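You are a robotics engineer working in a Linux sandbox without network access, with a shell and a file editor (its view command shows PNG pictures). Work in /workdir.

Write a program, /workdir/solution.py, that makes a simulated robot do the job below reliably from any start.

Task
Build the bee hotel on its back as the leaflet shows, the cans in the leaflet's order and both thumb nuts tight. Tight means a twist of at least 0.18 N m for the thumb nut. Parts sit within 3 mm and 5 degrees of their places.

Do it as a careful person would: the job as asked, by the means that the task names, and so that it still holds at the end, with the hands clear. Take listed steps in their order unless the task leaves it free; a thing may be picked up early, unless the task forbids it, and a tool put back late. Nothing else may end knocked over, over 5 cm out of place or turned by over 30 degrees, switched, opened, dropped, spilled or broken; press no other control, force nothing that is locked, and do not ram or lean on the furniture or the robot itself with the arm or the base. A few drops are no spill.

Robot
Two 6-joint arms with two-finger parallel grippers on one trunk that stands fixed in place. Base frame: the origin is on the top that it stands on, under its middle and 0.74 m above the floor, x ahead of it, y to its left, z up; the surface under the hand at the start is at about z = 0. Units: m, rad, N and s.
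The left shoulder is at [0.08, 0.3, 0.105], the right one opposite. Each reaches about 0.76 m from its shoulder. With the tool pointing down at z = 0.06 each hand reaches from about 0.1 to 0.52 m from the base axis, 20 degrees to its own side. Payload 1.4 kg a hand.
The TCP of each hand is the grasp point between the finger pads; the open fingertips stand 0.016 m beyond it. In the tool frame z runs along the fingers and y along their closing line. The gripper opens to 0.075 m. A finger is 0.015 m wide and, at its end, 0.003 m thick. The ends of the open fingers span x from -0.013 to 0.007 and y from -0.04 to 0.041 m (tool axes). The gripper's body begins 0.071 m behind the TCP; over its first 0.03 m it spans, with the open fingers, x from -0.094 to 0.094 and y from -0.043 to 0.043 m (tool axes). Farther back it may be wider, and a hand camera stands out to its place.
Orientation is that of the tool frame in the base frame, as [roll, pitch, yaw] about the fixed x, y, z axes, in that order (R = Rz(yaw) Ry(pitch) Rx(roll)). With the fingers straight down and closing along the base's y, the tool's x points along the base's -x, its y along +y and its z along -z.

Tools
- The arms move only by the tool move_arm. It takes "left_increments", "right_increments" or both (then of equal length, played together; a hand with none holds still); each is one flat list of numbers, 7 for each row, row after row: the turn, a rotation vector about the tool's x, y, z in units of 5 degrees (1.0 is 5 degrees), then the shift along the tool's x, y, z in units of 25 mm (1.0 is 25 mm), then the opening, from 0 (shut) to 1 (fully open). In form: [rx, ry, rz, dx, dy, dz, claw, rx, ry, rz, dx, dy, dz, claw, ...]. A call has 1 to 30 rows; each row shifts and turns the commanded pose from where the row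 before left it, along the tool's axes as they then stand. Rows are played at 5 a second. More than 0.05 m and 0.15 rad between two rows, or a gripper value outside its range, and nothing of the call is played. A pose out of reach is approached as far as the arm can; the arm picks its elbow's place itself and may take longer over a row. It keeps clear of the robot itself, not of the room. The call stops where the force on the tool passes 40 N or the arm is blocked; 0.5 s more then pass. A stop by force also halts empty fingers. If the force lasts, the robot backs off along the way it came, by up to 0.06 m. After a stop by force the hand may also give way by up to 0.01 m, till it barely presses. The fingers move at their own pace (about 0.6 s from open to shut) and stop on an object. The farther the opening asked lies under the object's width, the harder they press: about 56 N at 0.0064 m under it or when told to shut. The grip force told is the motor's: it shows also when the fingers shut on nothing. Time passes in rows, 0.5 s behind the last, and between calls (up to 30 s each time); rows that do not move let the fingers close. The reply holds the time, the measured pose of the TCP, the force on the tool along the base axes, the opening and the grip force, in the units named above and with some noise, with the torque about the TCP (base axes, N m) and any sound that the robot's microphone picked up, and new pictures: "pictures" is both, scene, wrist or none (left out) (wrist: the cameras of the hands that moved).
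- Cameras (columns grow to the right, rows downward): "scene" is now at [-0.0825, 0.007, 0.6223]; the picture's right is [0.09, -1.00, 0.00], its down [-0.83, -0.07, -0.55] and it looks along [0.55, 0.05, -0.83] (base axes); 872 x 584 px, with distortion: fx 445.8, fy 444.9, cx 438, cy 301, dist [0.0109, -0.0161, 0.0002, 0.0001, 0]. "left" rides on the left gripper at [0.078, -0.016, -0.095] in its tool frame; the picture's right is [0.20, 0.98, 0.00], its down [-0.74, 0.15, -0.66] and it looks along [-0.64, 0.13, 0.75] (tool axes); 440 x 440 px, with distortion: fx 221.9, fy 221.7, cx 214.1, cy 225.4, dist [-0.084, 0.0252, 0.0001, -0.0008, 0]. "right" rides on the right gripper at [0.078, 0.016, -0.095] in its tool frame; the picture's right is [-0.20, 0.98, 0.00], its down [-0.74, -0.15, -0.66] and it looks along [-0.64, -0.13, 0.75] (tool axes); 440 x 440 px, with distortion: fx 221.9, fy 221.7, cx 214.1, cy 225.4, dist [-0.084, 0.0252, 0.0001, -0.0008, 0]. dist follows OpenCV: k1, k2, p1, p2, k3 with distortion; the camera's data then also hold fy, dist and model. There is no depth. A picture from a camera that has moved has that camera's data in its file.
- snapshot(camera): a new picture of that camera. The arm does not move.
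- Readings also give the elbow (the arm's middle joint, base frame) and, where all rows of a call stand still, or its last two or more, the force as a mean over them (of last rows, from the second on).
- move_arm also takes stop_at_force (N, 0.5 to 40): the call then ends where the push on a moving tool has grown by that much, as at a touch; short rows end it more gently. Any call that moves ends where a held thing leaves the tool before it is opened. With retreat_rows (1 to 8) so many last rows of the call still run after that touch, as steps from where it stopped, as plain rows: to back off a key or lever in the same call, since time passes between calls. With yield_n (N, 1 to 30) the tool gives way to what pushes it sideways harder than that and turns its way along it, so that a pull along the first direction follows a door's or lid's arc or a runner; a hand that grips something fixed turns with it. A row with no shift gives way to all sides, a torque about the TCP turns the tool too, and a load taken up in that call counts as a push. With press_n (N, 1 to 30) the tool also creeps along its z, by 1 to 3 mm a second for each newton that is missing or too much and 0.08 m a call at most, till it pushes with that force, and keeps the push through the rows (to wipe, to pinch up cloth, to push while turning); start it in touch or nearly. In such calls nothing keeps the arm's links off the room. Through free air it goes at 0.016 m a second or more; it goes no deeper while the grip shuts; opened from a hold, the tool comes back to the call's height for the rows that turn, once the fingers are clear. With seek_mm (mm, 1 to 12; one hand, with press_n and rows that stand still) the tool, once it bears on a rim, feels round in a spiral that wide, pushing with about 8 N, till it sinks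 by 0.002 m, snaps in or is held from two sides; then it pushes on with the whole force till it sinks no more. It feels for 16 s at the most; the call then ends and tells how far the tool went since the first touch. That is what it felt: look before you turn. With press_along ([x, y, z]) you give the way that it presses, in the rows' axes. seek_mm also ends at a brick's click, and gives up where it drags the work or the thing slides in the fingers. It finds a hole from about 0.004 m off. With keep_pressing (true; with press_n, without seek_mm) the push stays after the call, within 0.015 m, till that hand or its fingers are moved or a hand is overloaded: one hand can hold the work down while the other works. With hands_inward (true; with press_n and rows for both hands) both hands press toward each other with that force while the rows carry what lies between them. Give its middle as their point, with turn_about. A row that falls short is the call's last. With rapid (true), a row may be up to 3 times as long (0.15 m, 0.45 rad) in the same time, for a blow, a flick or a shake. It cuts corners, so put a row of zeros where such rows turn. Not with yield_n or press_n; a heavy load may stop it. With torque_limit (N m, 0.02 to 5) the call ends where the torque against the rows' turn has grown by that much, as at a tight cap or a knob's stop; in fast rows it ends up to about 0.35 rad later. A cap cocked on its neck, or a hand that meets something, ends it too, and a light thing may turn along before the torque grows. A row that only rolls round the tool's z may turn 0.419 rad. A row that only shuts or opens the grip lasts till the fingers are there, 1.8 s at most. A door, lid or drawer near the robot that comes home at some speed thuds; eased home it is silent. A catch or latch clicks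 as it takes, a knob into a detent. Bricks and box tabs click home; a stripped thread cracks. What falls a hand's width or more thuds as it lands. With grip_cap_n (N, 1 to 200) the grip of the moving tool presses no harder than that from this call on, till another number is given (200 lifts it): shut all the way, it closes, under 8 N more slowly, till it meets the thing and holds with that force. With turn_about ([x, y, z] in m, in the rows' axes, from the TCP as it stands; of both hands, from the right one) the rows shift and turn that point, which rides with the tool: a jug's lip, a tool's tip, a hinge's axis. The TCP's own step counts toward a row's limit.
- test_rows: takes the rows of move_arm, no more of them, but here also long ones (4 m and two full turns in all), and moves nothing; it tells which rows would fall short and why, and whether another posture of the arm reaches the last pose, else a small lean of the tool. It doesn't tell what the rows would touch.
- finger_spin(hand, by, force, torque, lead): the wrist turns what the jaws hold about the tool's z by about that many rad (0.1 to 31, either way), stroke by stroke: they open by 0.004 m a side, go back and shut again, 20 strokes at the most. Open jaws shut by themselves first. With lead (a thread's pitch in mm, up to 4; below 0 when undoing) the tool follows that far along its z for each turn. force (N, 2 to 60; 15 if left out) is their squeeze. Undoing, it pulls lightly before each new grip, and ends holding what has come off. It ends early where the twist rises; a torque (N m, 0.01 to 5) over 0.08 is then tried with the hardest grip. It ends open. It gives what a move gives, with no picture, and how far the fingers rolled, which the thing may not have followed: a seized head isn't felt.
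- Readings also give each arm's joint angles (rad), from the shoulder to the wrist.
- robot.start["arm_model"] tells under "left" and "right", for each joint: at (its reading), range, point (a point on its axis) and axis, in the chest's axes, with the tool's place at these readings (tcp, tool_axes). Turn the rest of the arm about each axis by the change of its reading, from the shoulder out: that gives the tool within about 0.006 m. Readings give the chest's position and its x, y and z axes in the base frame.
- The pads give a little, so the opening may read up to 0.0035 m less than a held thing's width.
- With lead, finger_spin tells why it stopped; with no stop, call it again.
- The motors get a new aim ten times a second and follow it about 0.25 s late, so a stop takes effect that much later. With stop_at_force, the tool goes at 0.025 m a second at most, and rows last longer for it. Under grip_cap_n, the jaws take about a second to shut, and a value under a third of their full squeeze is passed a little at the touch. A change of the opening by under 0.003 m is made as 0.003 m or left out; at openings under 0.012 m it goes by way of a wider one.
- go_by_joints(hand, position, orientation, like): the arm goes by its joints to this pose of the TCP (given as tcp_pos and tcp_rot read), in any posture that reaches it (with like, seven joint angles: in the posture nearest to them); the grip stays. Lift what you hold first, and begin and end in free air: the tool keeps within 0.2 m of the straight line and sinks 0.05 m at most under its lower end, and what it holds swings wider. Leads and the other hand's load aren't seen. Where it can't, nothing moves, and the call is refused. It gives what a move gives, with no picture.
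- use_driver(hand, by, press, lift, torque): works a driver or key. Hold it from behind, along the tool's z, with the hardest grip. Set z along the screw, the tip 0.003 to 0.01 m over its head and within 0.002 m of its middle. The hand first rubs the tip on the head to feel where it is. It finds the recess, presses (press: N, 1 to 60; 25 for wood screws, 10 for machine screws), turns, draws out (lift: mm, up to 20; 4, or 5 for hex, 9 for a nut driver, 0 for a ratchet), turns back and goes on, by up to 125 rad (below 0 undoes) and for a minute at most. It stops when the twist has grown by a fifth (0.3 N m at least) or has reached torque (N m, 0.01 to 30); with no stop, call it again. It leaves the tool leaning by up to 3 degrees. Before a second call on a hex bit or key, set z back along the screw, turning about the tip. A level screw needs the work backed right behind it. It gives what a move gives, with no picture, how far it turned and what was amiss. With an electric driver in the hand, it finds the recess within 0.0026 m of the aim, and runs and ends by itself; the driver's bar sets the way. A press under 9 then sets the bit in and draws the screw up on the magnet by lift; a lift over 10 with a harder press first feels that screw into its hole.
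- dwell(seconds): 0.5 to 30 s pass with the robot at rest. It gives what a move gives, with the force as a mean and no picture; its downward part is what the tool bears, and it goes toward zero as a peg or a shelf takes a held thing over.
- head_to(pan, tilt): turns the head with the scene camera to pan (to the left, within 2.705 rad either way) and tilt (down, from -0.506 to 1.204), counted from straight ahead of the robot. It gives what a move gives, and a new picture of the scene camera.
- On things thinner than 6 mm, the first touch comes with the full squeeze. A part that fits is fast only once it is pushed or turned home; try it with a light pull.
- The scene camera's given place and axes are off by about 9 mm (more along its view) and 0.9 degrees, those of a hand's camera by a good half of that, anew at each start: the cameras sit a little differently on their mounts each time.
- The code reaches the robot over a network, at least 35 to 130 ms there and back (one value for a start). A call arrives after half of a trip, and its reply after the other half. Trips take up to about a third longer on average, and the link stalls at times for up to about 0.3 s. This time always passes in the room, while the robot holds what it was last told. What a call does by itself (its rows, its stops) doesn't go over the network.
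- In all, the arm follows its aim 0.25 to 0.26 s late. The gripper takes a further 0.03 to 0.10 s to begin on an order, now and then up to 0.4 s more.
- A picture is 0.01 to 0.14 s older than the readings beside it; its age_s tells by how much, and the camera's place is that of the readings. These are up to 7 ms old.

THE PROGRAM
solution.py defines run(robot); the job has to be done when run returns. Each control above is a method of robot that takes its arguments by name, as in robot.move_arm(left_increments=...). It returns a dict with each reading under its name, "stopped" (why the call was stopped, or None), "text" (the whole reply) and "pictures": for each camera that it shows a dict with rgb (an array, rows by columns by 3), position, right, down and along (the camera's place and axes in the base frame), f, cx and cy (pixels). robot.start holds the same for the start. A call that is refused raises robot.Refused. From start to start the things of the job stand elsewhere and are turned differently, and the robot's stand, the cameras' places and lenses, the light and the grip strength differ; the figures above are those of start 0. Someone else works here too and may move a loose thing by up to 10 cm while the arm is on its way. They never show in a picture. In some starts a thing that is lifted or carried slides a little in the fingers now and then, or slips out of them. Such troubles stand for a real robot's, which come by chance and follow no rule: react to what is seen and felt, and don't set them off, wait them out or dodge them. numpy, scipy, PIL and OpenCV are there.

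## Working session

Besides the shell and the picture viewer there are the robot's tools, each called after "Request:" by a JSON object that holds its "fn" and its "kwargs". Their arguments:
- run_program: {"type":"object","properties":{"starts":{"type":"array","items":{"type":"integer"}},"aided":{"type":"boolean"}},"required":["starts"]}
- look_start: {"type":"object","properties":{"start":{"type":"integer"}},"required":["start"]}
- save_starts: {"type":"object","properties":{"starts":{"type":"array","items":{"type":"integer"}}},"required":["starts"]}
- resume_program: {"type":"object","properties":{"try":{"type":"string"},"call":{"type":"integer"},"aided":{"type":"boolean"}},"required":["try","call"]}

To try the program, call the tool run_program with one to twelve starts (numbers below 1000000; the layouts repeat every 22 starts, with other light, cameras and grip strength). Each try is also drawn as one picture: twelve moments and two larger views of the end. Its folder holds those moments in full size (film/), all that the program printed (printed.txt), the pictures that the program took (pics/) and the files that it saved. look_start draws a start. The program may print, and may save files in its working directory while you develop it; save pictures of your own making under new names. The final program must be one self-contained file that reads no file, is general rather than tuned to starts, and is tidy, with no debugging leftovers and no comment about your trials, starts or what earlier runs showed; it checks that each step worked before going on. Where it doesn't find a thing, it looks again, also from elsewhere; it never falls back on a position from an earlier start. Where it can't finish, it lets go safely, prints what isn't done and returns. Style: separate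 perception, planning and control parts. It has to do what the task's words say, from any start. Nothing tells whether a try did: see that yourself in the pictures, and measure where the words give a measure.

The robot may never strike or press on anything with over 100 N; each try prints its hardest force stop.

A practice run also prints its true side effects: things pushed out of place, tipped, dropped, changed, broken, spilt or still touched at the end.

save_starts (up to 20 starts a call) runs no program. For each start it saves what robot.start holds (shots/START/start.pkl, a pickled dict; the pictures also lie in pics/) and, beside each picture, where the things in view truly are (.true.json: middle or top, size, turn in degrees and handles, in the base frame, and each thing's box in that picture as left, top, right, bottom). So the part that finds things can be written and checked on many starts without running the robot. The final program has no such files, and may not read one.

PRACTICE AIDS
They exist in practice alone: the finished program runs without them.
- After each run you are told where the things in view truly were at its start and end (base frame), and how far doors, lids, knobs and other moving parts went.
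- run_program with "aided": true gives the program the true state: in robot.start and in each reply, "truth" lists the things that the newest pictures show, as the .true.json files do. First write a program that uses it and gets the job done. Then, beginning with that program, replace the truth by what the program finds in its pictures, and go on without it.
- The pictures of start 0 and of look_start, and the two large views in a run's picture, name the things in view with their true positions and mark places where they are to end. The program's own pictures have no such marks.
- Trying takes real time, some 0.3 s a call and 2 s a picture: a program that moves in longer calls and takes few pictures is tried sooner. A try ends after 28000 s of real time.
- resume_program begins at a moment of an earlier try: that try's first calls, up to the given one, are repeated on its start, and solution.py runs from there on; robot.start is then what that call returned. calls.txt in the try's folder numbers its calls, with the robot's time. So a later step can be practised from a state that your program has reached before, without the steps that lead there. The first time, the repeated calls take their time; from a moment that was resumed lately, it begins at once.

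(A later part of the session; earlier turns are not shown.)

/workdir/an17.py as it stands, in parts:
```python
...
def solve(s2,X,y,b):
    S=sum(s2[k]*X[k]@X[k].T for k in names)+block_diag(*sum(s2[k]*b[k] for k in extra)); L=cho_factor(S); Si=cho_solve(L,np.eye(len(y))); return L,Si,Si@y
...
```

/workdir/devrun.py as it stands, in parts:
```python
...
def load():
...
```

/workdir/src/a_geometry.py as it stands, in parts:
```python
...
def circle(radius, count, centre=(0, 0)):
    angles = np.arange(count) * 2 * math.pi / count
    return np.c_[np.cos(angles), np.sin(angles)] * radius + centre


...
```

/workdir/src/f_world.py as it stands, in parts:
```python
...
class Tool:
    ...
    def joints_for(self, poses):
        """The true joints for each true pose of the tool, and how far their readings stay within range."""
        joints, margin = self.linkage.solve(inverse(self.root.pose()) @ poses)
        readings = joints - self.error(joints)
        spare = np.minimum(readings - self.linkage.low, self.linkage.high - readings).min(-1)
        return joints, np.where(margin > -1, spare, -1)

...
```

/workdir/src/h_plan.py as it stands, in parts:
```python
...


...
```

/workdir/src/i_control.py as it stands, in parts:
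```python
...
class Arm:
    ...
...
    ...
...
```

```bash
                top = np.minimum(top, -(a * (x + self.CORNER[0]) + b * (y + self.CORNER[1]) + d) / c)
        window = heights[low[0]:high[0], low[1]:high[1]]
        np.maximum(window, (np.maximum(top, 0) + 0.5).astype(np.uint8) * mask, out=window)

    def around(self, poses, points, upward=1.0):
        """For each pose, the margin that its points keep; upward scales the margin from below. -1 if they touch."""
        points = (points @ np.swapaxes(poses[..., :3, :3], -1, -2) + poses[..., None, :3, 3]).astype(np.float32)
        cells = np.clip(points[..., :2] - (self.CORNER - 0.5), 0, self.SIZE - 1).astype(np.int32)
        heights = self.layers[cells[..., 0] * self.SIZE[1] + cells[..., 1]]
        kept = ((points[..., 2:] - heights).min(-2) >= upward * self.MARGINS).sum(-1)
        return np.r_[-1, self.MARGINS][kept]

    def for_hand(self, poses, opening, upward=1.0):
        tips, body = gripper_skin(round(opening))
        return self.around(poses, tips, upward), self.around(poses, body)


def hand_pose(place, heading, pitch):
    """The fingers point down, leaning by pitch towards the heading, which the camera faces too."""
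    return pose_of(turn([0, 0, heading]) @ turn([0, -pitch, 0]) @ np.diag([-1.0, 1, -1]), place)


def grip_on(kind, hold, pitch):
    """The tool in a thing's axes, with the fingertips as deep as its kind takes."""
    x, y, heading = hold
    pinch = 5.0 if kind.depth < 13 else 7.0
    height = kind.height - kind.depth + pinch * math.cos(pitch) + 7.5 * abs(math.sin(pitch))
    return hand_pose((x, y, height), heading, pitch) @ pose_of(None, (pinch - FINGERTIP) * UP)


def approach_opening(kind):
    return min(FULL_OPENING, kind.width + 12)


def release_opening(kind):
    return kind.width + 5.5


@dataclass
class Seat:
    """Where a part belongs, and how far it goes down from the rim to get there."""
    owner: Thing
    local: np.ndarray
    depth: float

    def pose(self):
        return self.owner.pose() @ self.local if self.owner else self.local


@dataclass
class Plan:
    hand: str
    grip: np.ndarray    # the tool in the part's axes
    cost: float


class Planner:
    PITCHES = np.array([-24, -12, 0, 6, 12, 18, 24, 30, 35]) * DEG
    SPARE = 0.025       # the least distance of a joint from its limits

    def __init__(self, world):
        self.world = world

    def costs(self, room, hand, poses, opening, rise):
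        """What it costs to work with the tool at each pose and to leave it straight up; infinite where it cannot."""
        tool, costs = self.world.tools[hand], np.full(poses.shape[:-2], np.inf)
        joints, spare = tool.joints_for(np.stack([poses, level_pose(0, 0, rise) @ poses]))
        joints, spare = joints[0], spare.min(0)
        reached = spare > self.SPARE
        if reached.any():
            tips, body = room.for_hand(poses[reached], opening, 0.0)
            crowding = np.interp(tips, (0, 1, 3, 5), (12, 5, 1, 0)) + np.interp(body, (3, 8, 12, 18), (8, 2, 0.5, 0))
            costs[reached] = np.where((tips < 0) | (body < 3), np.inf, crowding) + np.interp(
                spare[reached], (self.SPARE, 0.06, 0.12), (3, 0.7, 0)) + 0.15 * joints[reached, 5] ** 2
        return costs

    def grips(self, kind):
        """All grips, by hold and pitch, and then by the turns that leave the part the same."""
        grips = np.array([grip_on(kind, hold, pitch) for hold in kind.holds for pitch in self.PITCHES])
        return kind.turns() @ grips[:, None]

    def pick_costs(self, room, hand, part):
        sunk = max(0.0, part.parent.top()[2] - part.pose()[2, 3]) if isinstance(part.parent, Thing) else 0.0
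        return self.costs(room, hand, part.pose() @ self.grips(part.kind), approach_opening(part.kind), max(sunk + 8, 22))

    def place_costs(self, room, hand, kind, seat):
        return self.costs(room, hand, seat.pose() @ self.grips(kind), release_opening(kind), seat.depth + 8).min(1)

    def combine(self, hand, kind, picks, places):
        leaning = np.tile((self.PITCHES / (20 * DEG)) ** 2, len(kind.holds))
        totals = picks + (places + leaning)[:, None]
        best = np.unravel_index(totals.argmin(), totals.shape)
        return Plan(hand, self.grips(kind)[best], totals[best])

    def transfers(self, room, parts, seats):
        """The best way to bring each part to each seat with one hand."""
        kind = parts[0].kind
        picks = {hand: [self.pick_costs(room, hand, part) for part in parts] for hand in HANDS}
        places = {hand: [self.place_costs(room, hand, kind, seat) for seat in seats] for hand in HANDS}
        return [[min((self.combine(hand, kind, picks[hand][i], places[hand][j]) for hand in HANDS), key=lambda plan: plan.cost)
                 for j in range(len(seats))] for i in range(len(parts))]

    def turn_at(self, room, hand, seat):
        """The turn of the held part in its seat that suits the hand best."""
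        part = self.world.tools[hand].held
        turns = part.kind.turns()
        costs = self.costs(room, hand, seat.pose() @ turns @ inverse(part.local), release_opening(part.kind), seat.depth + 6)
        return turns[costs.argmin()], costs.min()

    def reachable(self, hand, pose, pivot):
        """Joints for a pose, leaned outwards about a point of the tool as little as the arm needs; None if that fails."""
        tool, point = self.world.tools[hand], apply(pose, pivot)
        axis = np.cross(unit((pose[:3, 3] - tool.linkage.base) * (1, 1, 0)), UP)
        leaned = np.tile(pose, (31, 1, 1))
        leaned[:, :3, :3] = Rotation.from_rotvec(np.outer(np.arange(31) * 1.5 * DEG, axis)).as_matrix() @ pose[:3, :3]
        leaned[:, :3, 3] = point - leaned[:, :3, :3] @ pivot
        joints, spare = tool.joints_for(leaned)
        return joints[np.argmax(spare > 0.02)] if (spare > 0.02).any() else None

    def lowest_point(self, hand):
        """The middle of the held part's foot, or of the fingertips, in the tool's axes."""
        part = self.world.tools[hand].held
        return part.local[:3, 3] if part else FINGERTIP * UP

    def leg_cost(self, room, hand, start, end):
        """The length of a straight move of the joints, plus a toll wherever it comes close to something."""
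        tool = self.world.tools[hand]
        length = np.abs((end - start) * (420, 350, 300, 200, 150, 90)).max()
        poses = tool.pose_at(np.linspace(start, end, 2 + int(length / 6)))
        tips, body = room.for_hand(poses, tool.opening)
        kept = np.minimum(tips, body)
        if tool.held:
            kept = np.minimum(kept, room.around(poses @ tool.held.local, thing_skin(tool.held.kind)))
        return length + np.interp(kept, (-1, 0, 3, 8, 12, 18), (3000, 500, 120, 30, 8, 0)).sum()

    def route(self, room, hand, goal):
        """Joint postures that lead from where the arm is to the goal, round and over the things."""
        tool, pivot = self.world.tools[hand], self.lowest_point(hand)

        def detours(joints):
            pose = tool.pose_at(joints)
            inward = unit((tool.linkage.base - pose[:3, 3]) * (1, 1, 0))
            room_inward = max(0.0, np.linalg.norm((tool.linkage.base - pose[:3, 3])[:2]) - 230)
            moves = [(up, min(back, room_inward)) for up, back in ((25, 0), (50, 0), (80, 0), (115, 0), (50, 50), (90, 70), (130, 140))]
            vias = [self.reachable(hand, shifted(pose, up * UP + back * inward), pivot) for up, back in moves]
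            return [(0.0, joints)] + [(self.leg_cost(room, hand, joints, via), via) for via in vias if via is not None]

        start, best, least = tool.joints(), None, np.inf
        if self.leg_cost(room, hand, start, goal) < 60:
            return [goal]
        pairs = sorted(itertools.product(detours(start), detours(goal)), key=lambda pair: pair[0][0] + pair[1][0])
        for (first_cost, first), (last_cost, last) in pairs:
            if first_cost + last_cost + 300 * abs(first[0] - last[0]) < least:
                cost = first_cost + last_cost + self.leg_cost(room, hand, first, last)
                if cost < least:
                    best, least = [first, last, goal], cost
        note("route", hand, least)  #dev
        return best

    def parked(self, hand):
        """A posture that is out of the other arm's way and out of the scene camera's view."""
        tool, side = self.world.tools[hand], 1 if hand == "left" else -1
        heading = side * 65 * DEG
        place = tool.linkage.base + (230 * math.cos(heading), 230 * math.sin(heading), 175)
        return self.reachable(hand, hand_pose(place, heading, 0), np.zeros(3))

    def viewpoint(self, room, hand, point, roll=0.0, distance=130.0):
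        """Joints from which the hand's camera sees a point beyond the fingertips, with the wrist rolled; None if none."""
        tool = self.world.tools[hand]
        heading = math.atan2(*(point - tool.linkage.base)[1::-1])
        options = list(itertools.product((0, 12, 24, 36), (-60, -25, 10, -110), (1.0, 1.3, 0.8), (0, -0.4, 0.4)))
        poses = np.array([pose_of(turn([0, 0, heading]) @ turn([0, -lean * DEG, 0]), point)
                          @ hand_pose((0, 0, 0), roll + extra, 0) @ pose_of(None, (-ahead, 0, -distance * scale))
                          for lean, ahead, scale, extra in options])
        joints, spare = tool.joints_for(poses)
        good = (spare > 0.04) & (np.minimum(*room.for_hand(level_pose(0, 0, -15) @ poses, tool.opening)) >= 18)
        return joints[good.argmax()] if good.any() else None
E
cat > src/i_control.py <<'E'


# ======================================================================================
# Control: moving the soft arms to where they are truly wanted
# ======================================================================================

class Link:
    """Passes calls to the robot, and their replies to the world."""

    def __init__(self, robot, world):
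        self.robot, self.world = robot, world

    def call(self, name, **arguments):
        reply = getattr(self.robot, name)(**arguments)
        note("call", name, arguments, reply)  #dev
        return reply, self.world.take(reply)

    def picture(self, camera):
        return self.call("snapshot", camera=camera)[1][camera]

    def turn_head(self, pan, tilt):
        self.call("head_to", pan=pan, tilt=tilt)
        return self.picture("scene")


class Arm:
    """One arm. Its joints stick within a band round their command, so each command leads by that band."""

    FRICTION = np.array([0.3, 0.6, 0.55, 0.38, 0.38, 0.35]) * DEG

    def __init__(self, link, hand, start):
        self.link, self.hand, self.tool = link, hand, link.world.tools[hand]
        self.command, self.opening = read_pose(start, hand), FULL_OPENING
        self.bias = np.zeros(6)

    def send(self, readings, openings=None, **options):
        """Plays one row for each commanded posture; gives the last reply."""
        poses = self.tool.linkage.forward(np.clip(readings, self.tool.linkage.low + 0.003, self.tool.linkage.high - 0.003))
        rows = []
        for pose, opening in zip(poses, [self.opening] * len(poses) if openings is None else openings):
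            parts = math.ceil(max(1e-9, *np.linalg.norm(twist_between(self.command, pose).reshape(2, 3), axis=1) / (0.14, 45)))
            for left in range(parts, 0, -1):
                step = twist_between(self.command, pose) / left
                rows.append([*(step[:3] / (5 * DEG)), *(step[3:] / 25), opening / FULL_OPENING])
                self.command, self.opening = twisted(self.command, step), opening
        for first in range(0, len(rows), 30):
            flat = [float(value) for row in rows[first:first + 30] for value in row]
            reply = self.link.call("move_arm", **{f"{self.hand}_increments": flat}, **options)[0]
            if reply["stopped"] or any("out of reach" in key for key in reply):
                self.command = read_pose(reply, self.hand)
                break
        return reply

    def follow(self, path, still=1, **options):
        """Goes through true joint postures, one a row, and learns where the joints come to rest."""
        path = np.array(path)
        readings = path - self.tool.error(path)
        steps = np.diff(np.vstack([self.tool.reading, readings]), axis=0)
        ways = np.clip(steps / (0.03 * DEG), -1, 1)
        commands = readings + self.bias + self.FRICTION * ways
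        start = self.tool.reading
        reply = self.send([*commands, *[commands[-1]] * still], **options)
        if not reply["stopped"]:
            self.bias = np.clip(self.bias + 0.6 * (readings[-1] - self.tool.reading), -2.5 * DEG, 2.5 * DEG)
        note("follow", self, readings[-1] - start, readings[-1] - self.tool.reading)  #dev
        return reply

    def travel(self, postures, pace=1.0):
        """Moves the joints from posture to posture, easing in and out of each."""
        path, here = [], self.tool.joints()
        for posture in postures:
            length = np.abs((posture - here) * (420, 350, 300, 220, 220, 200)).max()
            if length > 0.01:
                shares = np.linspace(0, 1, 2 + int(length / (26 * pace) + math.sqrt(length / 20)))[1:]
                path += [here + (posture - here) * (0.4 * share + 0.6 * share ** 2 * (3 - 2 * share)) for share in shares]
            here = posture
        return self.follow(path or [here])

    def line(self, goal, step=8.0, **options):
        """Moves the tool along a straight line to a true pose."""
        here = self.tool.pose()
        twist = twist_between(here, goal)
        count = math.ceil(max(np.linalg.norm(twist[3:]) / step, np.linalg.norm(twist[:3]) / 0.08, 1e-9))
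        poses = np.array([twisted(here, twist * (index + 1) / count) for index in range(count)])
        return self.follow(self.tool.joints_for(poses)[0], **options)

    def miss(self, goal, points):
        """How far the worst of some points of the tool lies from where it should be, sideways and upwards."""
        offsets = apply(self.tool.pose(), points) - apply(goal, points)
        return np.linalg.norm(offsets[:, :2], axis=1).max(), offsets[:, 2].mean()

    def settle(self, goal, points, tolerance, tries=6):
        """Corrects until the points lie within tolerance sideways."""
        for _ in range(tries):
            sideways, upward = self.miss(goal, points)
            note("settle", self, sideways, upward)  #dev
            if sideways < tolerance and abs(upward) < 1 + tolerance:
                return True
            self.line(goal)
        return self.miss(goal, points)[0] < tolerance

    def set_fingers(self, opening, rows=2, **options):
        posture = self.tool.linkage.solve(self.command)[0]
        return self.send([posture] * rows, [opening] * rows, **options)
E
cat > devrun.py <<'E'
"""Development harness: runs src/ with logging."""
import glob,os,sys,time,pickle,traceback
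import numpy as np, cv2
cv2.setNumThreads(1)
np.set_printoptions(precision=2,suppress=True,linewidth=220)
G={}
class Log:
    def __init__(s): s.f=None; s.calls=0; s.clock=0; s.t0=time.time(); s.view=None; s.im=None; s.n=0; s.world=None; s.tag=''; s.record=[]
    def w(s,*a):
        if s.f is None: s.f=open('log.txt','a')
        print('%4d %6.1f'%(s.calls,s.clock),*a,file=s.f,flush=True)
    def canvas(s,view):
        if view is not s.view:
            s.flush(); s.view=view; s.n+=1; s.name='ov/%03d_%s.jpg'%(s.calls,view.camera); s.s=2 if view.camera!='scene' else 1.5
            s.im=cv2.resize((255*(view.rgb[:,:,::-1]/255.)**.75).astype(np.uint8),None,fx=s.s,fy=s.s,interpolation=cv2.INTER_CUBIC)
            if os.path.exists(s.name): s.im=cv2.imread(s.name)
        return s.im
    def flush(s):
        if s.im is not None: os.makedirs('ov',exist_ok=True); cv2.imwrite(s.name,s.im,[1,88]); s.im=None; s.view=None
    def dots(s,view,shape,pose,col,bl=()):
        im=s.canvas(view); o=G['Outline'](view,shape,pose,list(bl))
        for p in view.project(G['apply'](pose,o.points)): cv2.circle(im,tuple(np.round(((p+.5)*s.s-.5)*16).astype(int).tolist()),12,col,-1,cv2.LINE_AA,4)
L=Log()
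def tw(t): return '[%s | %s]'%(' '.join('%.2f'%x for x in np.degrees(t[:3])),' '.join('%.1f'%x for x in t[3:]))
def ps(P): return '(%.1f %.1f %.1f y%.1f l%.1f)'%(*P[:3,3],np.degrees(G['yaw_of'](P)),np.degrees(G['lean_of'](P)))
def note(what,*a):
    if isinstance(what,G['Thing']):
        view,fit,exp=a[:3]
        if fit is None: return L.w('   see',what.kind.name,None,*a[3:])
        L.w('   see',view.camera,what.kind.name,'%.2f s%.0f n%d'%(fit.score,fit.surprise,fit.count),tw(G['twist_between'](exp,fit.pose)),*a[3:])
        L.dots(view,what.kind.shape,fit.pose,(0,255,0) if fit.score>=.85*what.kind.least[1] else (0,0,255),L.world.blockers(view.camera,[what]))
    elif what=='fingers':
        view,fit=a; L.w('   fingers',view.camera,fit and '%.2f s%.0f'%(fit.score,fit.surprise))
        if fit: L.dots(view,G['finger_shape'](view.camera,L.world.tools[view.camera].opening),fit.pose,(255,255,0))
    elif what=='sightings':
        if a[2]: L.w('   sightings',a[0].camera,a[1].name,' '.join('%.2f/%.2f@%d,%d'%(x.colour,x.fit.score,*x.pose[:2,3]) for x in sorted(a[2],key=lambda x:-x.merit)[:3]))
    elif what=='adopt':
        L.w('  adopt',a[1].kind.name,ps(a[1].pose()),'merit %.2f'%a[2].merit); L.dots(a[0],a[1].kind.shape,a[2].fit.pose,(255,0,255))
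    elif what=='call':
        name,args,r=a; L.calls+=1; L.clock=r.get('clock',L.clock); L.flush()
        L.record.append((name,args,{k:v for k,v in r.items() if k not in('pictures','text')}))
        if name not in('snapshot',):
            h=args.get('hand') or ('left' if 'left_increments' in args else 'right' if 'right_increments' in args else None)
            short={k:(len(v)//7 if 'increments' in k else v) for k,v in args.items()}
            odd={k:v for k,v in r.items() if not any(x in k for x in('tcp_','contact_force','_torque','gripper_','joint angles','elbow','mean force','chest','head pan','pictures','text','clock','truth')) and v is not None}
            if odd or name!='move_arm' or len(short)>1: L.w('  call',name,short,odd,*([r[h+'_contact_force'],r[h+'_torque'],r[h+'_gripper_width']] if h and h+'_torque' in r else []))
        L.last=r
    elif what=='follow':
        arm=a[0]; L.w('     mv',arm.hand[0],'d',np.degrees(a[1]),'err',np.degrees(a[2]),'bias',np.degrees(arm.bias),'F',L.last.get(arm.hand+'_contact_force'))
    elif what=='settle': L.w('    settle %.2f %.2f'%a[1:])
    elif what=='order': L.w('  order',a[1])
    elif what=='world': L.world=a[0]
    elif what=='checkpoint': checkpoint(*a)
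    else: L.w(what,*[ps(x) if isinstance(x,np.ndarray) and x.shape==(4,4) else ('%.2f'%x if isinstance(x,float) else x) for x in a])
def checkpoint(job): pass
def load():
    G['note']=note; G['__name__']='devsrc'
    import types; m=types.ModuleType('devsrc'); sys.modules['devsrc']=m
    src=''.join(open(f).read() for f in sorted(glob.glob('/workdir/src/*.py')))
    open('all.py','w').write(src); m.note=note
    exec(compile(src,os.path.abspath('all.py'),'exec'),m.__dict__); G.update(m.__dict__); return m
def finish():
    L.flush(); pickle.dump(L.record,open('record.pkl','wb')); print('calls',L.calls,'clock',L.clock,'real %.0f'%(time.time()-L.t0),'cpu %.0f'%time.process_time())
E
cat > src/j_job.py <<'E'


# ======================================================================================
# The job
# ======================================================================================

class Job:
    def __init__(self, robot):
        self.world = World(robot.start)
        note("world", self.world)  #dev
        self.link = Link(robot, self.world)
        self.planner = Planner(self.world)
        self.arms = {hand: Arm(self.link, hand, robot.start) for hand in HANDS}
        self.first_views = self.world.take(robot.start)
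        self.colours = None

    def go(self, hand, goal):
        return self.arms[hand].travel(self.planner.route(Room(self.world), hand, goal))

    def park(self, hand):
        goal = self.planner.parked(hand)
        if np.abs(goal - self.world.tools[hand].joints()).max() > 0.1:
            self.go(hand, goal)

    def survey(self):
        world = self.world
        for hand in HANDS:
            world.see_fingers(self.first_views[hand])
        world.discover(self.first_views["scene"], 0.15)
        for hand in HANDS:
            self.park(hand)
        for pan, tilt, merit in ((0.45, 1.0, 0.1), (-0.45, 1.0, 0.1), (0.0, 1.0, 0.0)):
            view = self.link.turn_head(pan, tilt)
            world.see_all(view)
            world.discover(view, merit)
            if world.one(LEAFLET) and not self.colours:
                self.colours = world.can_order(view)
        for hand in HANDS:
            for roll in (0.0, -0.9, 0.9):
                goal = self.planner.viewpoint(Room(world), hand, apply(world.one(FRAME).pose(), (-20, 0, 40)), roll)
                if goal is not None:
                    self.go(hand, goal)
                    view = self.link.picture(hand)
                    world.see_fingers(view)
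                    world.see_all(view)
                    world.discover(view, 0.05)
            self.park(hand)
        note("survey", self.colours, [kind.name for kind in world.missing()])  #dev
E
cat > solution.py <<'E'
import sys; sys.path.insert(0,'/workdir')
import devrun, traceback
from devrun import note,L,ps,np
def run(robot):
    m=devrun.load()
    try:
        job=m.Job(robot); job.survey(); w=job.world
        for t in w.things:
            if t.parent is None: note('thing',t.kind.name,t.pose())
        for h in m.HANDS: note('cal',h,np.degrees(w.tools[h].values[:6]),w.cameras[h].local[:3,3])
        rng=np.random.default_rng(0)
        for h in m.HANDS:
            arm=job.arms[h]; sg=1 if h=='left' else -1
            for k in range(4):
                goal=m.hand_pose((rng.uniform(300,380),sg*rng.uniform(80,250),140),sg*rng.uniform(-1.2,0),.35)
                q,sp=w.tools[h].joints_for(goal); note('goal',goal,float(sp))
                if sp<.03: continue
                job.go(h,q); pts=np.array([[0,0,60.]])
                arm.settle(goal,pts,.4,6)
                goal=m.shifted(goal,(1.5,-1,-10)); arm.settle(goal,pts,.4,6)
                a=w.tools[h].reading; job.link.call('dwell',seconds=3); note('creep',np.degrees(w.tools[h].reading-a))
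            job.park(h)
    except Exception: traceback.print_exc()
    devrun.finish()
E
```

```text
(no output)
```

Request:
{"fn": "run_program", "kwargs": {"starts": [0]}}

```text
start 0: the program ran to its end; ended at 225 s after 122 calls; force stops 0; side effects: none; picture: runs/006_start0/film.png
truly, at the start (base frame, m): bee hotel frame middle [0.332, 0.076, 0.039], turned -87.0 degrees; divider board middle [0.389, 0.34, 0.031], turned -90.0 degrees; divider board middle [0.441, 0.341, 0.031], turned -90.0 degrees; cane block middle [0.31, 0.295, 0.031], turned -90.0 degrees; bamboo cane middle [0.191, -0.091, 0.042], turned -89.0 degrees; bamboo cane middle [0.233, -0.09, 0.042], turned -89.0 degrees; bamboo cane middle [0.192, -0.135, 0.042], turned -89.0 degrees; bamboo cane middle [0.234, -0.134, 0.042], turned -89.0 degrees; bamboo cane middle [0.193, -0.179, 0.042], turned -89.0 degrees; bamboo cane middle [0.235, -0.178, 0.042], turned -89.0 degrees; bamboo cane middle [0.194, -0.223, 0.042], turned -89.0 degrees; bamboo cane middle [0.236, -0.222, 0.042], turned -89.0 degrees; nesting can middle [0.069, 0.152, 0.036], turned -130.0 degrees; nesting can middle [0.213, 0.244, 0.036], turned -119.0 degrees; nesting can middle [0.14, 0.389, 0.036], turned -132.0 degrees; drilled log middle [0.19, -0.369, 0.027], turned -117.0 degrees
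truly, at the end (base frame, m): bee hotel frame middle [0.332, 0.076, 0.039], turned -87.0 degrees; divider board middle [0.389, 0.34, 0.031], turned -90.0 degrees; divider board middle [0.441, 0.341, 0.031], turned -90.0 degrees; cane block middle [0.31, 0.295, 0.031], turned -90.0 degrees; bamboo cane middle [0.191, -0.091, 0.042], turned -89.0 degrees; bamboo cane middle [0.233, -0.09, 0.042], turned -89.0 degrees; bamboo cane middle [0.192, -0.135, 0.042], turned -89.0 degrees; bamboo cane middle [0.234, -0.134, 0.042], turned -89.0 degrees; bamboo cane middle [0.193, -0.179, 0.042], turned -89.0 degrees; bamboo cane middle [0.235, -0.178, 0.042], turned -89.0 degrees; bamboo cane middle [0.194, -0.223, 0.042], turned -89.0 degrees; bamboo cane middle [0.236, -0.222, 0.042], turned -89.0 degrees; nesting can middle [0.069, 0.152, 0.036], turned -130.0 degrees; nesting can middle [0.213, 0.244, 0.036], turned -119.0 degrees; nesting can middle [0.14, 0.389, 0.036], turned -132.0 degrees; drilled log middle [0.19, -0.369, 0.027], turned -117.0 degrees
calls 122 clock 224.6 real 127 cpu 12
```

```bash
cd /workdir/runs/006_start0; grep -v -E ' mv |settle' log.txt | cut -c1-170 | head -150
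```

```text
   0    0.0    fingers left 0.95 s7
   0    0.0    fingers right 0.92 s3
   0    0.0    sightings scene frame 0.83/0.78@316,81 0.72/0.42@245,76 0.72/0.25@305,87
   0    0.0   adopt frame (316.7 81.8 0.0 y3.5 l0.0) merit 0.46
   0    0.0    sightings scene leaflet 0.65/0.64@473,64 0.45/0.39@486,68 0.44/0.21@494,-150
   0    0.0   adopt leaflet (473.6 64.9 0.0 y0.8 l0.0) merit 0.44
   0    0.0    sightings scene rack 0.63/0.79@205,-155 0.50/0.61@204,-111 0.38/0.30@170,-92
   0    0.0   adopt rack (205.1 -155.3 0.0 y-178.2 l0.0) merit 0.42
   0    0.0    sightings scene block 0.79/0.83@296,297 0.66/0.66@296,339 0.65/0.32@309,302
   0    0.0   adopt block (296.4 297.5 0.0 y0.8 l0.0) merit 0.45
   0    0.0    sightings scene stand 0.42/0.28@380,349 0.40/0.28@358,363 0.40/0.18@376,349
   0    0.0    sightings scene roof 0.55/0.87@406,-232 0.53/0.87@405,-231 0.53/0.22@390,-204
   0    0.0   adopt roof (406.4 -232.0 0.0 y-5.5 l0.0) merit 0.36
   0    0.0    sightings scene red can 0.46/0.23@348,267
   0    0.0    sightings scene yellow can 0.83/0.66@200,244 0.45/0.66@200,244 0.44/0.65@200,244
   0    0.0   adopt yellow can (201.0 244.9 0.0 y0.0 l0.0) merit 0.39
   0    0.0    sightings scene blue can 0.69/0.78@57,151 0.46/0.24@341,304 0.47/0.23@352,378
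   0    0.0   adopt blue can (57.6 151.6 0.0 y-0.0 l0.0) merit 0.28
   0    0.0    sightings scene log 0.54/0.27@408,391 0.51/0.27@350,372 0.57/0.22@358,388
   0    0.0    sightings scene thumb nut 0.87/0.71@296,-98 0.70/0.85@127,-102 0.46/0.69@296,-98
   0    0.0   adopt thumb nut (296.8 -98.9 0.0 y0.0 l0.0) merit 0.31
   0    0.0   adopt thumb nut (128.0 -102.4 0.0 y-0.0 l0.0) merit 0.29
   0    0.0    sightings scene cork 0.90/0.59@238,-278 0.67/0.60@237,-277 0.67/0.27@380,427
   0    0.0   adopt cork (238.0 -278.3 0.0 y0.0 l0.0) merit 0.18
   0    0.0 route left 470.69
   1   10.3   call move_arm {'left_increments': 24} {"left joints allow a turn about the tool's z of": [2.094, -2.094]} [0.3, 0.5, 1.3] [0.0, 0.01, 0.0] 0.075
   1   10.3 route right 470.89
   2   15.8   call move_arm {'right_increments': 24} {"right joints allow a turn about the tool's z of": [2.094, -2.269]} [0.9, 0.0, 0.4] [-0.03, -0.05, 0.05] 0.075
   3   17.1   call head_to {'pan': 0.45, 'tilt': 1.0} {}
   4   17.1    see scene frame 0.77 s2 n533 [0.01 0.11 -0.04 | 1.9 -3.3 -0.6]
   4   17.1    see scene leaflet 0.63 s2 n388 [0.05 -0.01 -0.09 | 0.6 -0.5 1.4]
   4   17.1    see scene rack 0.68 s1 n76 [0.08 -0.05 -0.08 | -0.9 0.7 0.7]
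   4   17.1    see scene block 0.83 s1 n307 [0.06 -0.03 -0.01 | 0.6 -0.0 0.4]
   4   17.1    see scene roof 0.87 s1 n177 [-0.07 -0.01 -0.05 | 0.5 -0.4 0.5]
   4   17.1    see scene yellow can 0.68 s0 n90 [0.01 0.03 -1.98 | 0.2 -0.3 0.0]
   4   17.1    see scene blue can 0.75 s1 n88 [0.01 0.02 6.29 | 0.1 -0.5 0.1]
   4   17.1    see scene thumb nut 0.79 s0 n49 [0.00 -0.00 -0.18 | -0.1 -0.5 -0.0]
   4   17.1    see scene cork 0.62 s0 n64 [0.01 -0.00 0.00 | 0.2 -0.0 -0.0]
   4   17.1    sightings scene stand 0.42/0.57@410,346 0.43/0.28@387,335
   4   17.1   adopt stand (410.7 346.5 0.0 y0.3 l0.0) merit 0.18
   4   17.1    sightings scene red can 0.48/0.27@357,271 0.46/0.20@251,258
   4   17.1    sightings scene log 0.85/0.82@191,-366 0.50/0.26@243,262 0.49/0.17@32,734
   4   17.1   adopt log (191.7 -366.2 0.0 y-0.0 l0.0) merit 0.52
   4   17.1    sightings scene cork 0.55/0.16@108,626
   4   17.1   order {'red': np.float64(91.0), 'yellow': np.float64(107.0), 'blue': np.float64(121.0)}
   5   20.0   call head_to {'pan': -0.45, 'tilt': 1.0} {}
   6   20.0    see scene frame 0.83 s1 n521 [-0.04 -0.02 -0.04 | 0.0 1.9 -0.6]
   6   20.0    see scene leaflet 0.59 s1 n386 [0.05 -0.00 0.07 | -0.2 -0.0 0.5]
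   6   20.0    see scene rack 0.61 s0 n127 [0.03 -0.01 -0.05 | 0.1 -0.1 0.1]
   6   20.0    see scene block 0.83 s1 n307 [-0.01 -0.06 -0.02 | -0.2 -0.1 0.1]
   6   20.0    see scene stand 0.85 s2 n41 [-0.00 -0.00 0.08 | -2.8 -0.2 -0.0]
   6   20.0    see scene roof 0.89 s1 n177 [-0.03 -0.02 -0.00 | -0.0 0.1 0.3]
   6   20.0    see scene yellow can 0.74 s1 n89 [-0.01 0.02 -5.54 | -0.2 0.2 0.1]
   6   20.0    see scene blue can 0.80 s0 n67 [0.01 0.00 0.06 | 0.1 -0.1 -0.1]
   6   20.0    see scene log 0.81 s0 n91 [0.02 0.00 0.04 | 0.2 -0.6 0.0]
   6   20.0    see scene thumb nut 0.77 s0 n50 [0.00 -0.00 -0.01 | -0.0 0.1 -0.0]
   6   20.0    see scene thumb nut 0.78 s0 n49 [0.00 -0.00 -0.20 | -0.1 -0.2 -0.0]
   6   20.0    see scene cork 0.60 s0 n63 [0.00 -0.00 -0.01 | -0.1 0.1 -0.0]
   6   20.0    sightings scene red can 0.45/0.26@502,161
   7   21.9   call head_to {'pan': 0.0, 'tilt': 1.0} {}
   8   21.9    see scene frame 0.77 s1 n546 [-0.01 -0.03 -0.01 | 0.4 0.0 -0.5]
   8   21.9    see scene leaflet 0.63 s1 n389 [0.04 0.01 -0.01 | -0.2 -0.1 0.3]
   8   21.9    see scene rack 0.62 s1 n116 [0.02 -0.01 0.05 | 0.2 0.1 0.3]
   8   21.9    see scene block 0.82 s0 n307 [0.00 -0.01 0.02 | -0.0 0.0 0.1]
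   8   21.9    see scene stand 0.80 s1 n37 [0.01 -0.01 -0.07 | -0.3 -0.0 -0.0]
   8   21.9    see scene roof 0.87 s0 n177 [-0.02 -0.01 -0.00 | -0.1 -0.0 0.1]
   8   21.9    see scene yellow can 0.69 s0 n89 [0.00 0.02 0.00 | 0.1 0.0 0.0]
   8   21.9    see scene blue can 0.74 s0 n89 [-0.00 0.01 0.13 | 0.0 0.1 -0.0]
   8   21.9    see scene log 0.81 s0 n92 [0.01 0.00 0.03 | -0.0 0.0 0.0]
   8   21.9    see scene thumb nut 0.82 s0 n49 [0.00 0.00 0.00 | 0.1 0.0 0.0]
   8   21.9    see scene thumb nut 0.82 s0 n32 [0.00 0.00 -0.00 | -0.0 -0.1 -0.0]
   8   21.9    see scene cork 0.67 s0 n63 [0.01 -0.01 0.01 | -0.0 -0.0 -0.0]
   8   21.9 route left 765.31
   9   29.2   call move_arm {'left_increments': 30} {"left joints allow a turn about the tool's z of": [2.094, -2.094]} [-2.1, 0.5, -1.6] [0.01, 0.02, -0.01] 0.075
  10   31.2   call move_arm {'left_increments': 7} {"left joints allow a turn about the tool's z of": [2.094, -2.094]} [-0.3, 0.5, -0.1] [0.0, 0.02, 0.03] 0.075
  11   31.2    fingers left 0.87 s0
  11   31.2    see left frame 0.80 s4 n428 [-0.14 2.05 -2.65 | -8.3 -3.1 0.3]
  11   31.2    see left leaflet 0.52 s3 n157 [0.06 -0.12 0.07 | 0.1 0.3 0.6]
  11   31.2    see left rack 0.82 s1 n53 [-0.00 -0.04 0.07 | 0.1 0.2 0.4]
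  11   31.2    see left block 0.84 s4 n171 [-0.05 -0.08 0.05 | -0.1 -0.5 -0.4]
  11   31.2    see left yellow can 0.73 s2 n43 [-0.03 -0.07 -0.00 | -0.1 -0.2 -0.1]
  11   31.2    see left thumb nut 0.73 s1 n43 [-0.02 -0.00 0.01 | 0.0 -0.1 0.2]
  11   31.2 route left 87.31
  12   34.6   call move_arm {'left_increments': 12} {"left joints allow a turn about the tool's z of": [1.047, -3.142]} [0.0, -0.8, -0.9] [0.03, -0.01, 0.02] 0.075
  13   34.6    fingers left 0.86 s0
  13   34.6    see left frame 0.79 s3 n417 [-0.10 0.19 -0.07 | -0.5 0.0 -0.3]
  13   34.6    see left leaflet 0.57 s2 n135 [0.04 -0.01 -0.08 | -0.0 -0.3 -0.1]
  13   34.6    see left block 0.85 s1 n63 [-0.01 -0.00 -0.01 | -0.0 0.2 0.1]
  13   34.6    see left yellow can 0.75 s2 n38 [-0.03 -0.02 0.47 | -0.0 0.3 -0.0]
  13   34.6    see left thumb nut 0.72 s1 n49 [-0.02 0.01 -0.02 | -0.3 -0.0 0.2]
  13   34.6    sightings left red can 0.56/0.18@328,189 0.46/0.16@339,186
  13   34.6    sightings left cork 0.70/0.69@92,-3 0.62/0.67@92,-2 0.58/0.21@272,183
  13   34.6   adopt cork (92.1 -3.6 0.0 y-0.0 l0.0) merit 0.18
  13   34.6 route left 168.37
  14   39.8   call move_arm {'left_increments': 20} {"left joints allow a turn about the tool's z of": [3.142, -1.047]} [1.5, -0.3, 0.2] [0.02, 0.0, 0.0] 0.075
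  15   39.8    fingers left 0.86 s0
  15   39.8    see left frame 0.77 s8 n450 [-0.04 0.22 -0.04 | -0.8 -0.7 -0.6]
  15   39.8    see left leaflet 0.71 s1 n71 [-0.05 0.01 -0.03 | -0.0 -0.2 0.0]
  15   39.8    see left rack 0.80 s1 n45 [0.00 -0.01 0.01 | -0.2 -0.1 -0.0]
  15   39.8    see left block 0.76 s1 n274 [-0.00 0.00 -0.05 | 0.2 -0.0 0.1]
  15   39.8    see left yellow can 0.59 s2 n89 [-0.01 -0.01 -0.16 | -0.3 0.0 0.1]
  15   39.8    see left thumb nut 0.75 s0 n48 [0.00 0.00 -0.03 | 0.1 0.0 -0.0]
  15   39.8 route left 774.76
  16   47.0   call move_arm {'left_increments': 30} {"left joints allow a turn about the tool's z of": [2.269, -2.094]} [-0.4, 0.7, 0.5] [0.0, -0.03, 0.02] 0.075
  17   49.1   call move_arm {'left_increments': 8} {"left joints allow a turn about the tool's z of": [2.094, -2.094]} [0.0, 0.2, 0.2] [-0.01, -0.05, 0.03] 0.075
  17   49.1 route right 871.44
  18   56.1   call move_arm {'right_increments': 30} {"right joints allow a turn about the tool's z of": [2.094, -2.094]} [-1.7, -1.4, -1.5] [-0.03, -0.02, 0.05] 0.075
  19   59.1   call move_arm {'right_increments': 12} {"right joints allow a turn about the tool's z of": [2.094, -2.094]} [-0.6, -2.0, -1.0] [0.02, -0.01, 0.0] 0.075
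  20   59.1    fingers right 0.89 s0
  20   59.1    see right frame 0.81 s2 n438 [-1.63 -0.93 1.63 | 1.0 -10.7 2.5]
  20   59.1    see right leaflet 0.49 s2 n155 [0.01 0.05 0.00 | -0.0 -0.3 -0.3]
  20   59.1    see right block 0.81 s0 n31 [-0.01 -0.01 -0.00 | -0.1 0.0 -0.0]
  20   59.1    see right roof 0.42 s1 n12 [0.01 -0.00 -0.01 | 0.1 0.2 -0.1]
  20   59.1    see right yellow can 0.69 s1 n71 [-0.00 -0.02 -0.06 | -0.3 -0.1 0.1]
  20   59.1    see right thumb nut 0.79 s2 n49 [-0.00 -0.00 0.07 | 0.2 0.3 -0.0]
  20   59.1    sightings right red can 0.66/0.81@137,387 0.58/0.82@137,391 0.46/0.78@137,393
  20   59.1   adopt red can (137.6 387.8 0.0 y0.0 l0.0) merit 0.23
  20   59.1 route right 82.01
  21   62.5   call move_arm {'right_increments': 12} {"right joints allow a turn about the tool's z of": [1.047, -3.142]} [-0.3, -1.2, -1.6] [0.03, 0.01, -0.01] 0.075
  22   62.5    fingers right 0.93 s0
  22   62.5    see right frame 0.81 s6 n457 [0.15 0.08 0.01 | -0.8 1.5 -0.0]
  22   62.5    see right leaflet 0.57 s0 n107 [0.02 -0.01 -0.02 | 0.1 -0.2 -0.0]
  22   62.5    see right rack 0.79 s1 n63 [0.01 0.01 0.03 | 0.1 -0.2 -0.0]
  22   62.5    see right block 0.82 s2 n217 [0.04 -0.03 0.03 | -0.2 0.1 0.4]
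  22   62.5    see right yellow can 0.73 s1 n67 [-0.02 -0.04 -0.09 | -0.2 0.1 -0.1]
  22   62.5    see right thumb nut 0.77 s0 n49 [0.00 -0.00 0.01 | 0.0 -0.0 -0.0]
  22   62.5 route right 167.64
  23   67.4   call move_arm {'right_increments': 20} {"right joints allow a turn about the tool's z of": [3.142, -1.047]} [-1.0, -1.4, -1.1] [0.06, -0.01, -0.05] 0.075
  24   67.4    fingers right 0.84 s1
  24   67.4    see right frame 0.84 s5 n451 [0.06 -0.18 0.13 | 0.0 0.4 0.1]
  24   67.4    see right leaflet 0.72 s1 n145 [-0.04 -0.05 0.07 | -0.0 0.2 0.0]
  24   67.4    see right rack 0.76 s0 n29 [-0.01 0.01 0.04 | -0.1 0.1 -0.1]
  24   67.4    see right yellow can 0.56 s0 n70 [-0.01 -0.02 -0.00 | -0.0 -0.0 -0.1]
  24   67.4    see right blue can 0.89 s0 n31 [-0.01 -0.01 0.45 | 0.1 0.1 -0.2]
  24   67.4 route right 859.38
  25   74.5   call move_arm {'right_increments': 30} {"right joints allow a turn about the tool's z of": [2.443, -1.92]} [1.3, -0.6, 0.9] [0.0, 0.0, -0.01] 0.075
  26   77.2   call move_arm {'right_increments': 11} {"right joints allow a turn about the tool's z of": [2.094, -2.094]} [0.1, -0.4, -0.3] [0.0, 0.01, 0.0] 0.075
  26   77.2 survey ['blue', 'yellow', 'red'] []
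  26   77.2 thing frame (331.3 77.9 -0.4 y2.9 l0.0)
  26   77.2 thing leaflet (482.3 62.2 2.3 y0.2 l0.5)
  26   77.2 thing rack (213.7 -154.5 0.1 y-178.7 l0.0)
  26   77.2 thing block (308.9 297.3 0.1 y0.2 l0.0)
  26   77.2 thing roof (413.2 -232.9 0.1 y-6.1 l0.0)
  26   77.2 thing yellow can (212.3 245.9 0.1 y-7.6 l0.0)
  26   77.2 thing blue can (68.1 154.2 -0.1 y6.4 l0.0)
  26   77.2 thing thumb nut (304.9 -99.3 0.1 y-0.2 l0.0)
  26   77.2 thing thumb nut (135.8 -101.1 -0.0 y-0.2 l0.0)
  26   77.2 thing cork (244.3 -277.6 0.0 y0.0 l0.0)
  26   77.2 thing stand (412.1 343.3 -0.0 y-0.2 l0.0)
  26   77.2 thing log (190.6 -368.1 0.0 y0.0 l0.0)
```

```bash
cd /workdir/runs/006_start0; grep -E ' mv |settle|goal|creep' log.txt | cut -c1-200 | sed -n 10,75p
```

```text
  26   77.2      mv r d [-117.24  -23.42   23.69    8.63    2.79   55.14] err [ 0.22  0.25 -0.34 -0.17 -0.26 -0.15] bias [ 0.08  0.02 -0.29  0.14 -0.11 -0.04] F [0.1, -0.4, -0.3]
  26   77.2 goal (351.0 125.9 140.0 y114.1 l159.9) 0.40
  28   85.2      mv l d [ 91.47   9.44  -1.69 -20.85 -14.6  -37.3 ] err [-0.12 -0.11  0.51 -0.23  0.03 -0.42] bias [ 0.04 -0.1  -0.04 -0.14 -0.1  -0.02] F [-1.3, 0.0, 0.3]
  28   85.2     settle 1.62 2.14
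  29   86.1      mv l d [ 0.18 -0.07  0.52 -0.23 -0.08 -0.5 ] err [-0.13 -0.06  0.29 -0.13  0.03  0.26] bias [-0.04 -0.13  0.14 -0.22 -0.08  0.13] F [1.3, -0.9, 0.4]
  29   86.1     settle 1.11 1.04
  30   87.1      mv l d [-0.13 -0.07  0.3  -0.13  0.03  0.26] err [ 0.09  0.03  0.04  0.14 -0.28 -0.15] bias [ 0.02 -0.11  0.16 -0.14 -0.25  0.04] F [0.6, -1.3, 1.0]
  30   87.1     settle 0.86 0.09
  31   88.1      mv l d [-0.13 -0.03  0.04  0.14 -0.17 -0.07] err [ 0.11  0.19 -0.34 -0.01  0.21  0.08] bias [ 0.09  0.   -0.04 -0.15 -0.12  0.09] F [1.4, -1.2, 0.9]
  31   88.1     settle 1.64 -0.60
  32   89.0      mv l d [ 0.04  0.19 -0.34 -0.01  0.1  -0.  ] err [-0.26  0.16 -0.07  0.12  0.01 -0.1 ] bias [-0.07  0.09 -0.08 -0.08 -0.12  0.03] F [-2.0, 1.0, -1.2]
  32   89.0     settle 0.28 0.82
  32   89.0     settle 1.55 10.82
  33   90.2      mv l d [ 0.09  0.45  1.89 -2.13  0.11  0.03] err [-0.09  0.17 -0.31  0.33 -0.06 -0.03] bias [-0.12  0.2  -0.26  0.12 -0.15  0.02] F [-0.4, 0.1, 1.6]
  33   90.2     settle 0.49 0.10
  34   91.1      mv l d [-0.08  0.22 -0.29  0.33 -0.04 -0.03] err [ 0.23 -0.52  0.36 -0.65  0.27  0.13] bias [ 0.02 -0.11 -0.05 -0.26  0.01  0.09] F [-1.2, -0.1, -0.8]
  34   91.1     settle 2.12 -1.74
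  35   92.1      mv l d [-0.07 -0.52  0.34 -0.65  0.16  0.05] err [ 0.2  -0.07 -0.09  0.43  0.01 -0.1 ] bias [ 0.13 -0.16 -0.1  -0.01  0.02  0.03] F [1.3, -0.5, -0.3]
  35   92.1     settle 2.02 -0.81
  36   93.1      mv l d [ 0.2  -0.15 -0.07  0.43  0.12 -0.02] err [-0.12  0.1   0.39 -0.43 -0.07  0.14] bias [ 0.06 -0.1   0.14 -0.27 -0.02  0.12] F [-1.1, 0.0, -0.2]
  36   93.1     settle 1.48 2.20
  37   94.0      mv l d [ 0.18  0.1   0.37 -0.43 -0.07  0.06] err [-0.02  0.14  0.19  0.05  0.07 -0.25] bias [ 0.06 -0.01  0.25 -0.24  0.02 -0.03] F [-0.9, 0.8, 1.0]
  37   94.0     settle 1.31 1.98
  38   95.0      mv l d [-0.02  0.14  0.21  0.05 -0.04 -0.17] err [ 0.23  0.02 -0.41  0.05  0.04  0.28] bias [ 0.19  0.    0.   -0.21  0.04  0.14] F [-0.1, -0.1, 0.5]
  39   98.5 creep [ 0.03  0.05 -0.03  0.06  0.08  0.01]
  39   98.5 goal (301.3 218.3 140.0 y174.0 l159.9) 0.45
  40  101.3      mv l d [ -9.9  -19.7   16.97  -0.81  16.71  47.76] err [-0.35 -0.09 -0.11  0.33 -0.05 -0.2 ] bias [-0.02 -0.05 -0.06 -0.01  0.01  0.02] F [1.2, -0.6, 0.8]
  40  101.3     settle 2.43 -0.94
  41  102.3      mv l d [-0.44 -0.17 -0.09  0.33 -0.02 -0.13] err [-0.01  0.17  0.03 -0.21  0.23  0.05] bias [-0.02  0.05 -0.05 -0.14  0.15  0.05] F [0.2, 0.1, -0.7]
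  41  102.3     settle 1.09 0.60
  42  103.3      mv l d [-0.01  0.17  0.01 -0.21  0.12 -0.03] err [ 0.02 -0.21 -0.02  0.13 -0.23  0.11] bias [-0.01 -0.07 -0.06 -0.06  0.01  0.11] F [-1.1, 0.1, 0.6]
  42  103.3     settle 0.98 -0.40
  43  104.2      mv l d [ 0.02 -0.13  0.    0.13 -0.12  0.11] err [-0.08 -0.11  0.1  -0.47  0.04 -0.02] bias [-0.06 -0.14  0.   -0.34  0.04  0.1 ] F [0.2, -0.7, 0.3]
  43  104.2     settle 2.14 -0.62
  44  105.2      mv l d [ 0.02 -0.13  0.08 -0.47 -0.07  0.06] err [0.07 0.22 0.01 0.11 0.18 0.04] bias [-0.02 -0.01  0.01 -0.28  0.14  0.13] F [0.7, -0.4, 0.0]
  44  105.2     settle 0.89 0.94
  45  106.1      mv l d [0.02 0.16 0.03 0.11 0.18 0.04] err [ 0.04  0.08 -0.06  0.19 -0.29  0.  ] bias [ 0.    0.04 -0.03 -0.16 -0.03  0.13] F [-0.3, -0.5, 0.2]
  45  106.1     settle 1.13 0.59
  46  107.1      mv l d [ 0.02  0.16 -0.06  0.19 -0.18  0.  ] err [ 0.09 -0.3   0.    0.08  0.33  0.04] bias [ 0.06 -0.14 -0.03 -0.11  0.17  0.15] F [0.0, 0.8, -1.0]
  46  107.1     settle 1.45 8.66
  47  108.3      mv l d [ 0.18 -0.05  2.07 -2.23  0.27  0.13] err [ 0.11  0.17 -0.16  0.31  0.02  0.04] bias [ 0.13 -0.03 -0.13  0.08  0.18  0.18] F [0.2, -0.3, -0.1]
  47  108.3     settle 1.06 -0.04
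  48  109.2      mv l d [ 0.18  0.09 -0.14  0.31  0.13  0.08] err [-0.09 -0.12 -0.08 -0.1  -0.08  0.01] bias [ 0.08 -0.1  -0.18  0.02  0.14  0.18] F [-1.4, 0.8, -1.2]
  48  109.2     settle 1.47 -0.80
  49  110.2      mv l d [ 0.14 -0.04 -0.1  -0.1  -0.08  0.01] err [ 0.05  0.    0.19  0.03  0.22 -0.05] bias [ 0.11 -0.1  -0.06  0.04  0.27  0.15] F [0.0, -0.1, -1.2]
  49  110.2     settle 1.12 0.88
  50  111.2      mv l d [ 0.05 -0.04  0.19  0.03  0.11 -0.05] err [-0.18  0.45 -0.13  0.01 -0.38  0.11] bias [-0.    0.17 -0.14  0.05  0.04  0.22] F [1.6, 0.2, 0.3]
  50  111.2     settle 0.39 1.30
  51  114.7 creep [ 0.    0.06 -0.02  0.07 -0.02  0.01]
  51  114.7 goal (348.5 204.0 140.0 y148.6 l159.9) 0.47
  52  116.7      mv l d [ -1.94  10.85 -11.68   1.12  -9.55 -25.53] err [ 0.15 -0.49  0.15 -0.17 -0.08  0.08] bias [ 0.09 -0.13 -0.05 -0.05 -0.01  0.26] F [-1.3, 0.0, -1.1]
  52  116.7     settle 0.28 -1.94
  53  117.7      mv l d [-0.15 -0.47  0.15 -0.17 -0.17  0.07] err [ 0.1  -0.45  0.14 -0.09  0.11 -0.08] bias [ 0.15 -0.4   0.03 -0.11  0.06  0.22] F [-0.3, -1.0, 0.3]
  53  117.7     settle 0.26 -1.81
  54  118.6      mv l d [ 0.1  -0.47  0.15 -0.09  0.11 -0.  ] err [-0.22  0.29 -0.17  0.2  -0.17 -0.11] bias [ 0.01 -0.22 -0.07  0.02 -0.05  0.15] F [1.2, -0.5, 0.6]
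  54  118.6     settle 0.74 0.68
  55  119.6      mv l d [ 0.08  0.24 -0.15  0.2  -0.06 -0.11] err [-0.11  0.09 -0.09 -0.1   0.    0.25] bias [-0.05 -0.17 -0.12 -0.04 -0.05  0.3 ] F [-1.2, 1.3, -0.3]
  55  119.6     settle 0.97 0.22
  56  120.5      mv l d [-0.11  0.17 -0.11 -0.1  -0.06  0.17] err [ 0.17 -0.05  0.17  0.08  0.02 -0.46] bias [ 0.05 -0.2  -0.02  0.   -0.04  0.02] F [-1.8, 0.3, -1.1]
  56  120.5     settle 1.34 0.72
  57  121.5      mv l d [-0.11 -0.05  0.17  0.08 -0.02 -0.38] err [ 0.04  0.02  0.14 -0.41  0.02  0.29] bias [ 0.08 -0.19  0.06 -0.24 -0.03  0.2 ] F [0.9, -0.4, 0.6]
  57  121.5     settle 1.31 0.22
  58  122.5      mv l d [ 0.02 -0.05  0.16 -0.41  0.02  0.21] err [-0.05  0.34 -0.36  0.52 -0.02 -0.09] bias [ 0.05  0.02 -0.15  0.07 -0.04  0.14] F [1.1, -1.3, 0.8]
  58  122.5     settle 0.95 10.35
  59  123.6      mv l d [ 0.14  0.6   1.64 -1.77  0.05  0.1 ] err [-0.08  0.14 -0.42  0.27 -0.12 -0.28] bias [ 0.    0.1  -0.4   0.23 -0.11 -0.03] F [0.4, 0.7, 0.7]
  59  123.6     settle 1.01 -0.80
```

```bash
cd /workdir; cat > solution.py <<'E'
import sys; sys.path.insert(0,'/workdir')
import devrun, traceback, pickle
from devrun import note,L,ps,np
def run(robot):
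    m=devrun.load(); out=[]
    try:
        job=m.Job(robot); w=job.world; arm=job.arms['left']; tool=arm.tool
        q=tool.joints_for(m.hand_pose((370,200,150),-.3,.35))[0]; arm.travel([q]); c=tool.linkage.solve(arm.command)[0]
        def st(x,n=1):
            r=arm.send([c+np.radians(x)]*n); out.append((x+np.zeros(6),np.degrees(tool.reading-c),r['clock']))
        for k in range(12): st(0.)
        for x in np.r_[np.arange(0,2,.1),np.arange(2,-2,-.1),np.arange(-2,0.5,.1)]: st(x)
        for k in range(8): st(.4)
        for x in [2,-2]*6: st(x,2); st(x,2)
        rng=np.random.default_rng(0)
        for k in range(100): st(rng.uniform(-1,1,6),2)
    except Exception: traceback.print_exc()
    pickle.dump(out,open('id.pkl','wb'))
    devrun.finish()
E
cat > plot.py <<'E'
import cv2,numpy as np
def panel(series,w=560,h=260,xl=None,yl=None,title='',lines=True):
    im=np.full((h,w,3),255,np.uint8); X=np.concatenate([s[0] for s in series]); Y=np.concatenate([s[1] for s in series])
    xl=xl or (X.min(),X.max()); yl=yl or (Y.min(),Y.max())
    f=lambda x,y:np.c_[(np.asarray(x)-xl[0])/(xl[1]-xl[0]+1e-9)*(w-40)+30,h-10-(np.asarray(y)-yl[0])/(yl[1]-yl[0]+1e-9)*(h-20)].astype(np.int32)
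    for y in np.linspace(*yl,9): p=f([xl[0],xl[1]],[y,y]); cv2.polylines(im,[p],False,(225,225,225)); cv2.putText(im,'%.3g'%y,(0,int(p[0,1])),0,.33,(0,0,0))
    for (x,y),c in zip(series,[(200,0,0),(0,0,220),(0,150,0),(0,150,200),(150,0,150),(0,0,0)]):
        if lines: cv2.polylines(im,[f(x,y)],False,c,1,cv2.LINE_AA)
        for p in f(x,y): cv2.circle(im,tuple(p.tolist()),1+(not lines),c,-1)
    cv2.putText(im,title,(w//2,12),0,.45,(0,0,0)); return im
def sheet(ps,cols,out='/workdir/tmp/a.png'):
    while len(ps)%cols: ps.append(ps[0]*0)
    cv2.imwrite(out,np.vstack([np.hstack(ps[i:i+cols]) for i in range(0,len(ps),cols)]))
E
```

```text
(no output)
```

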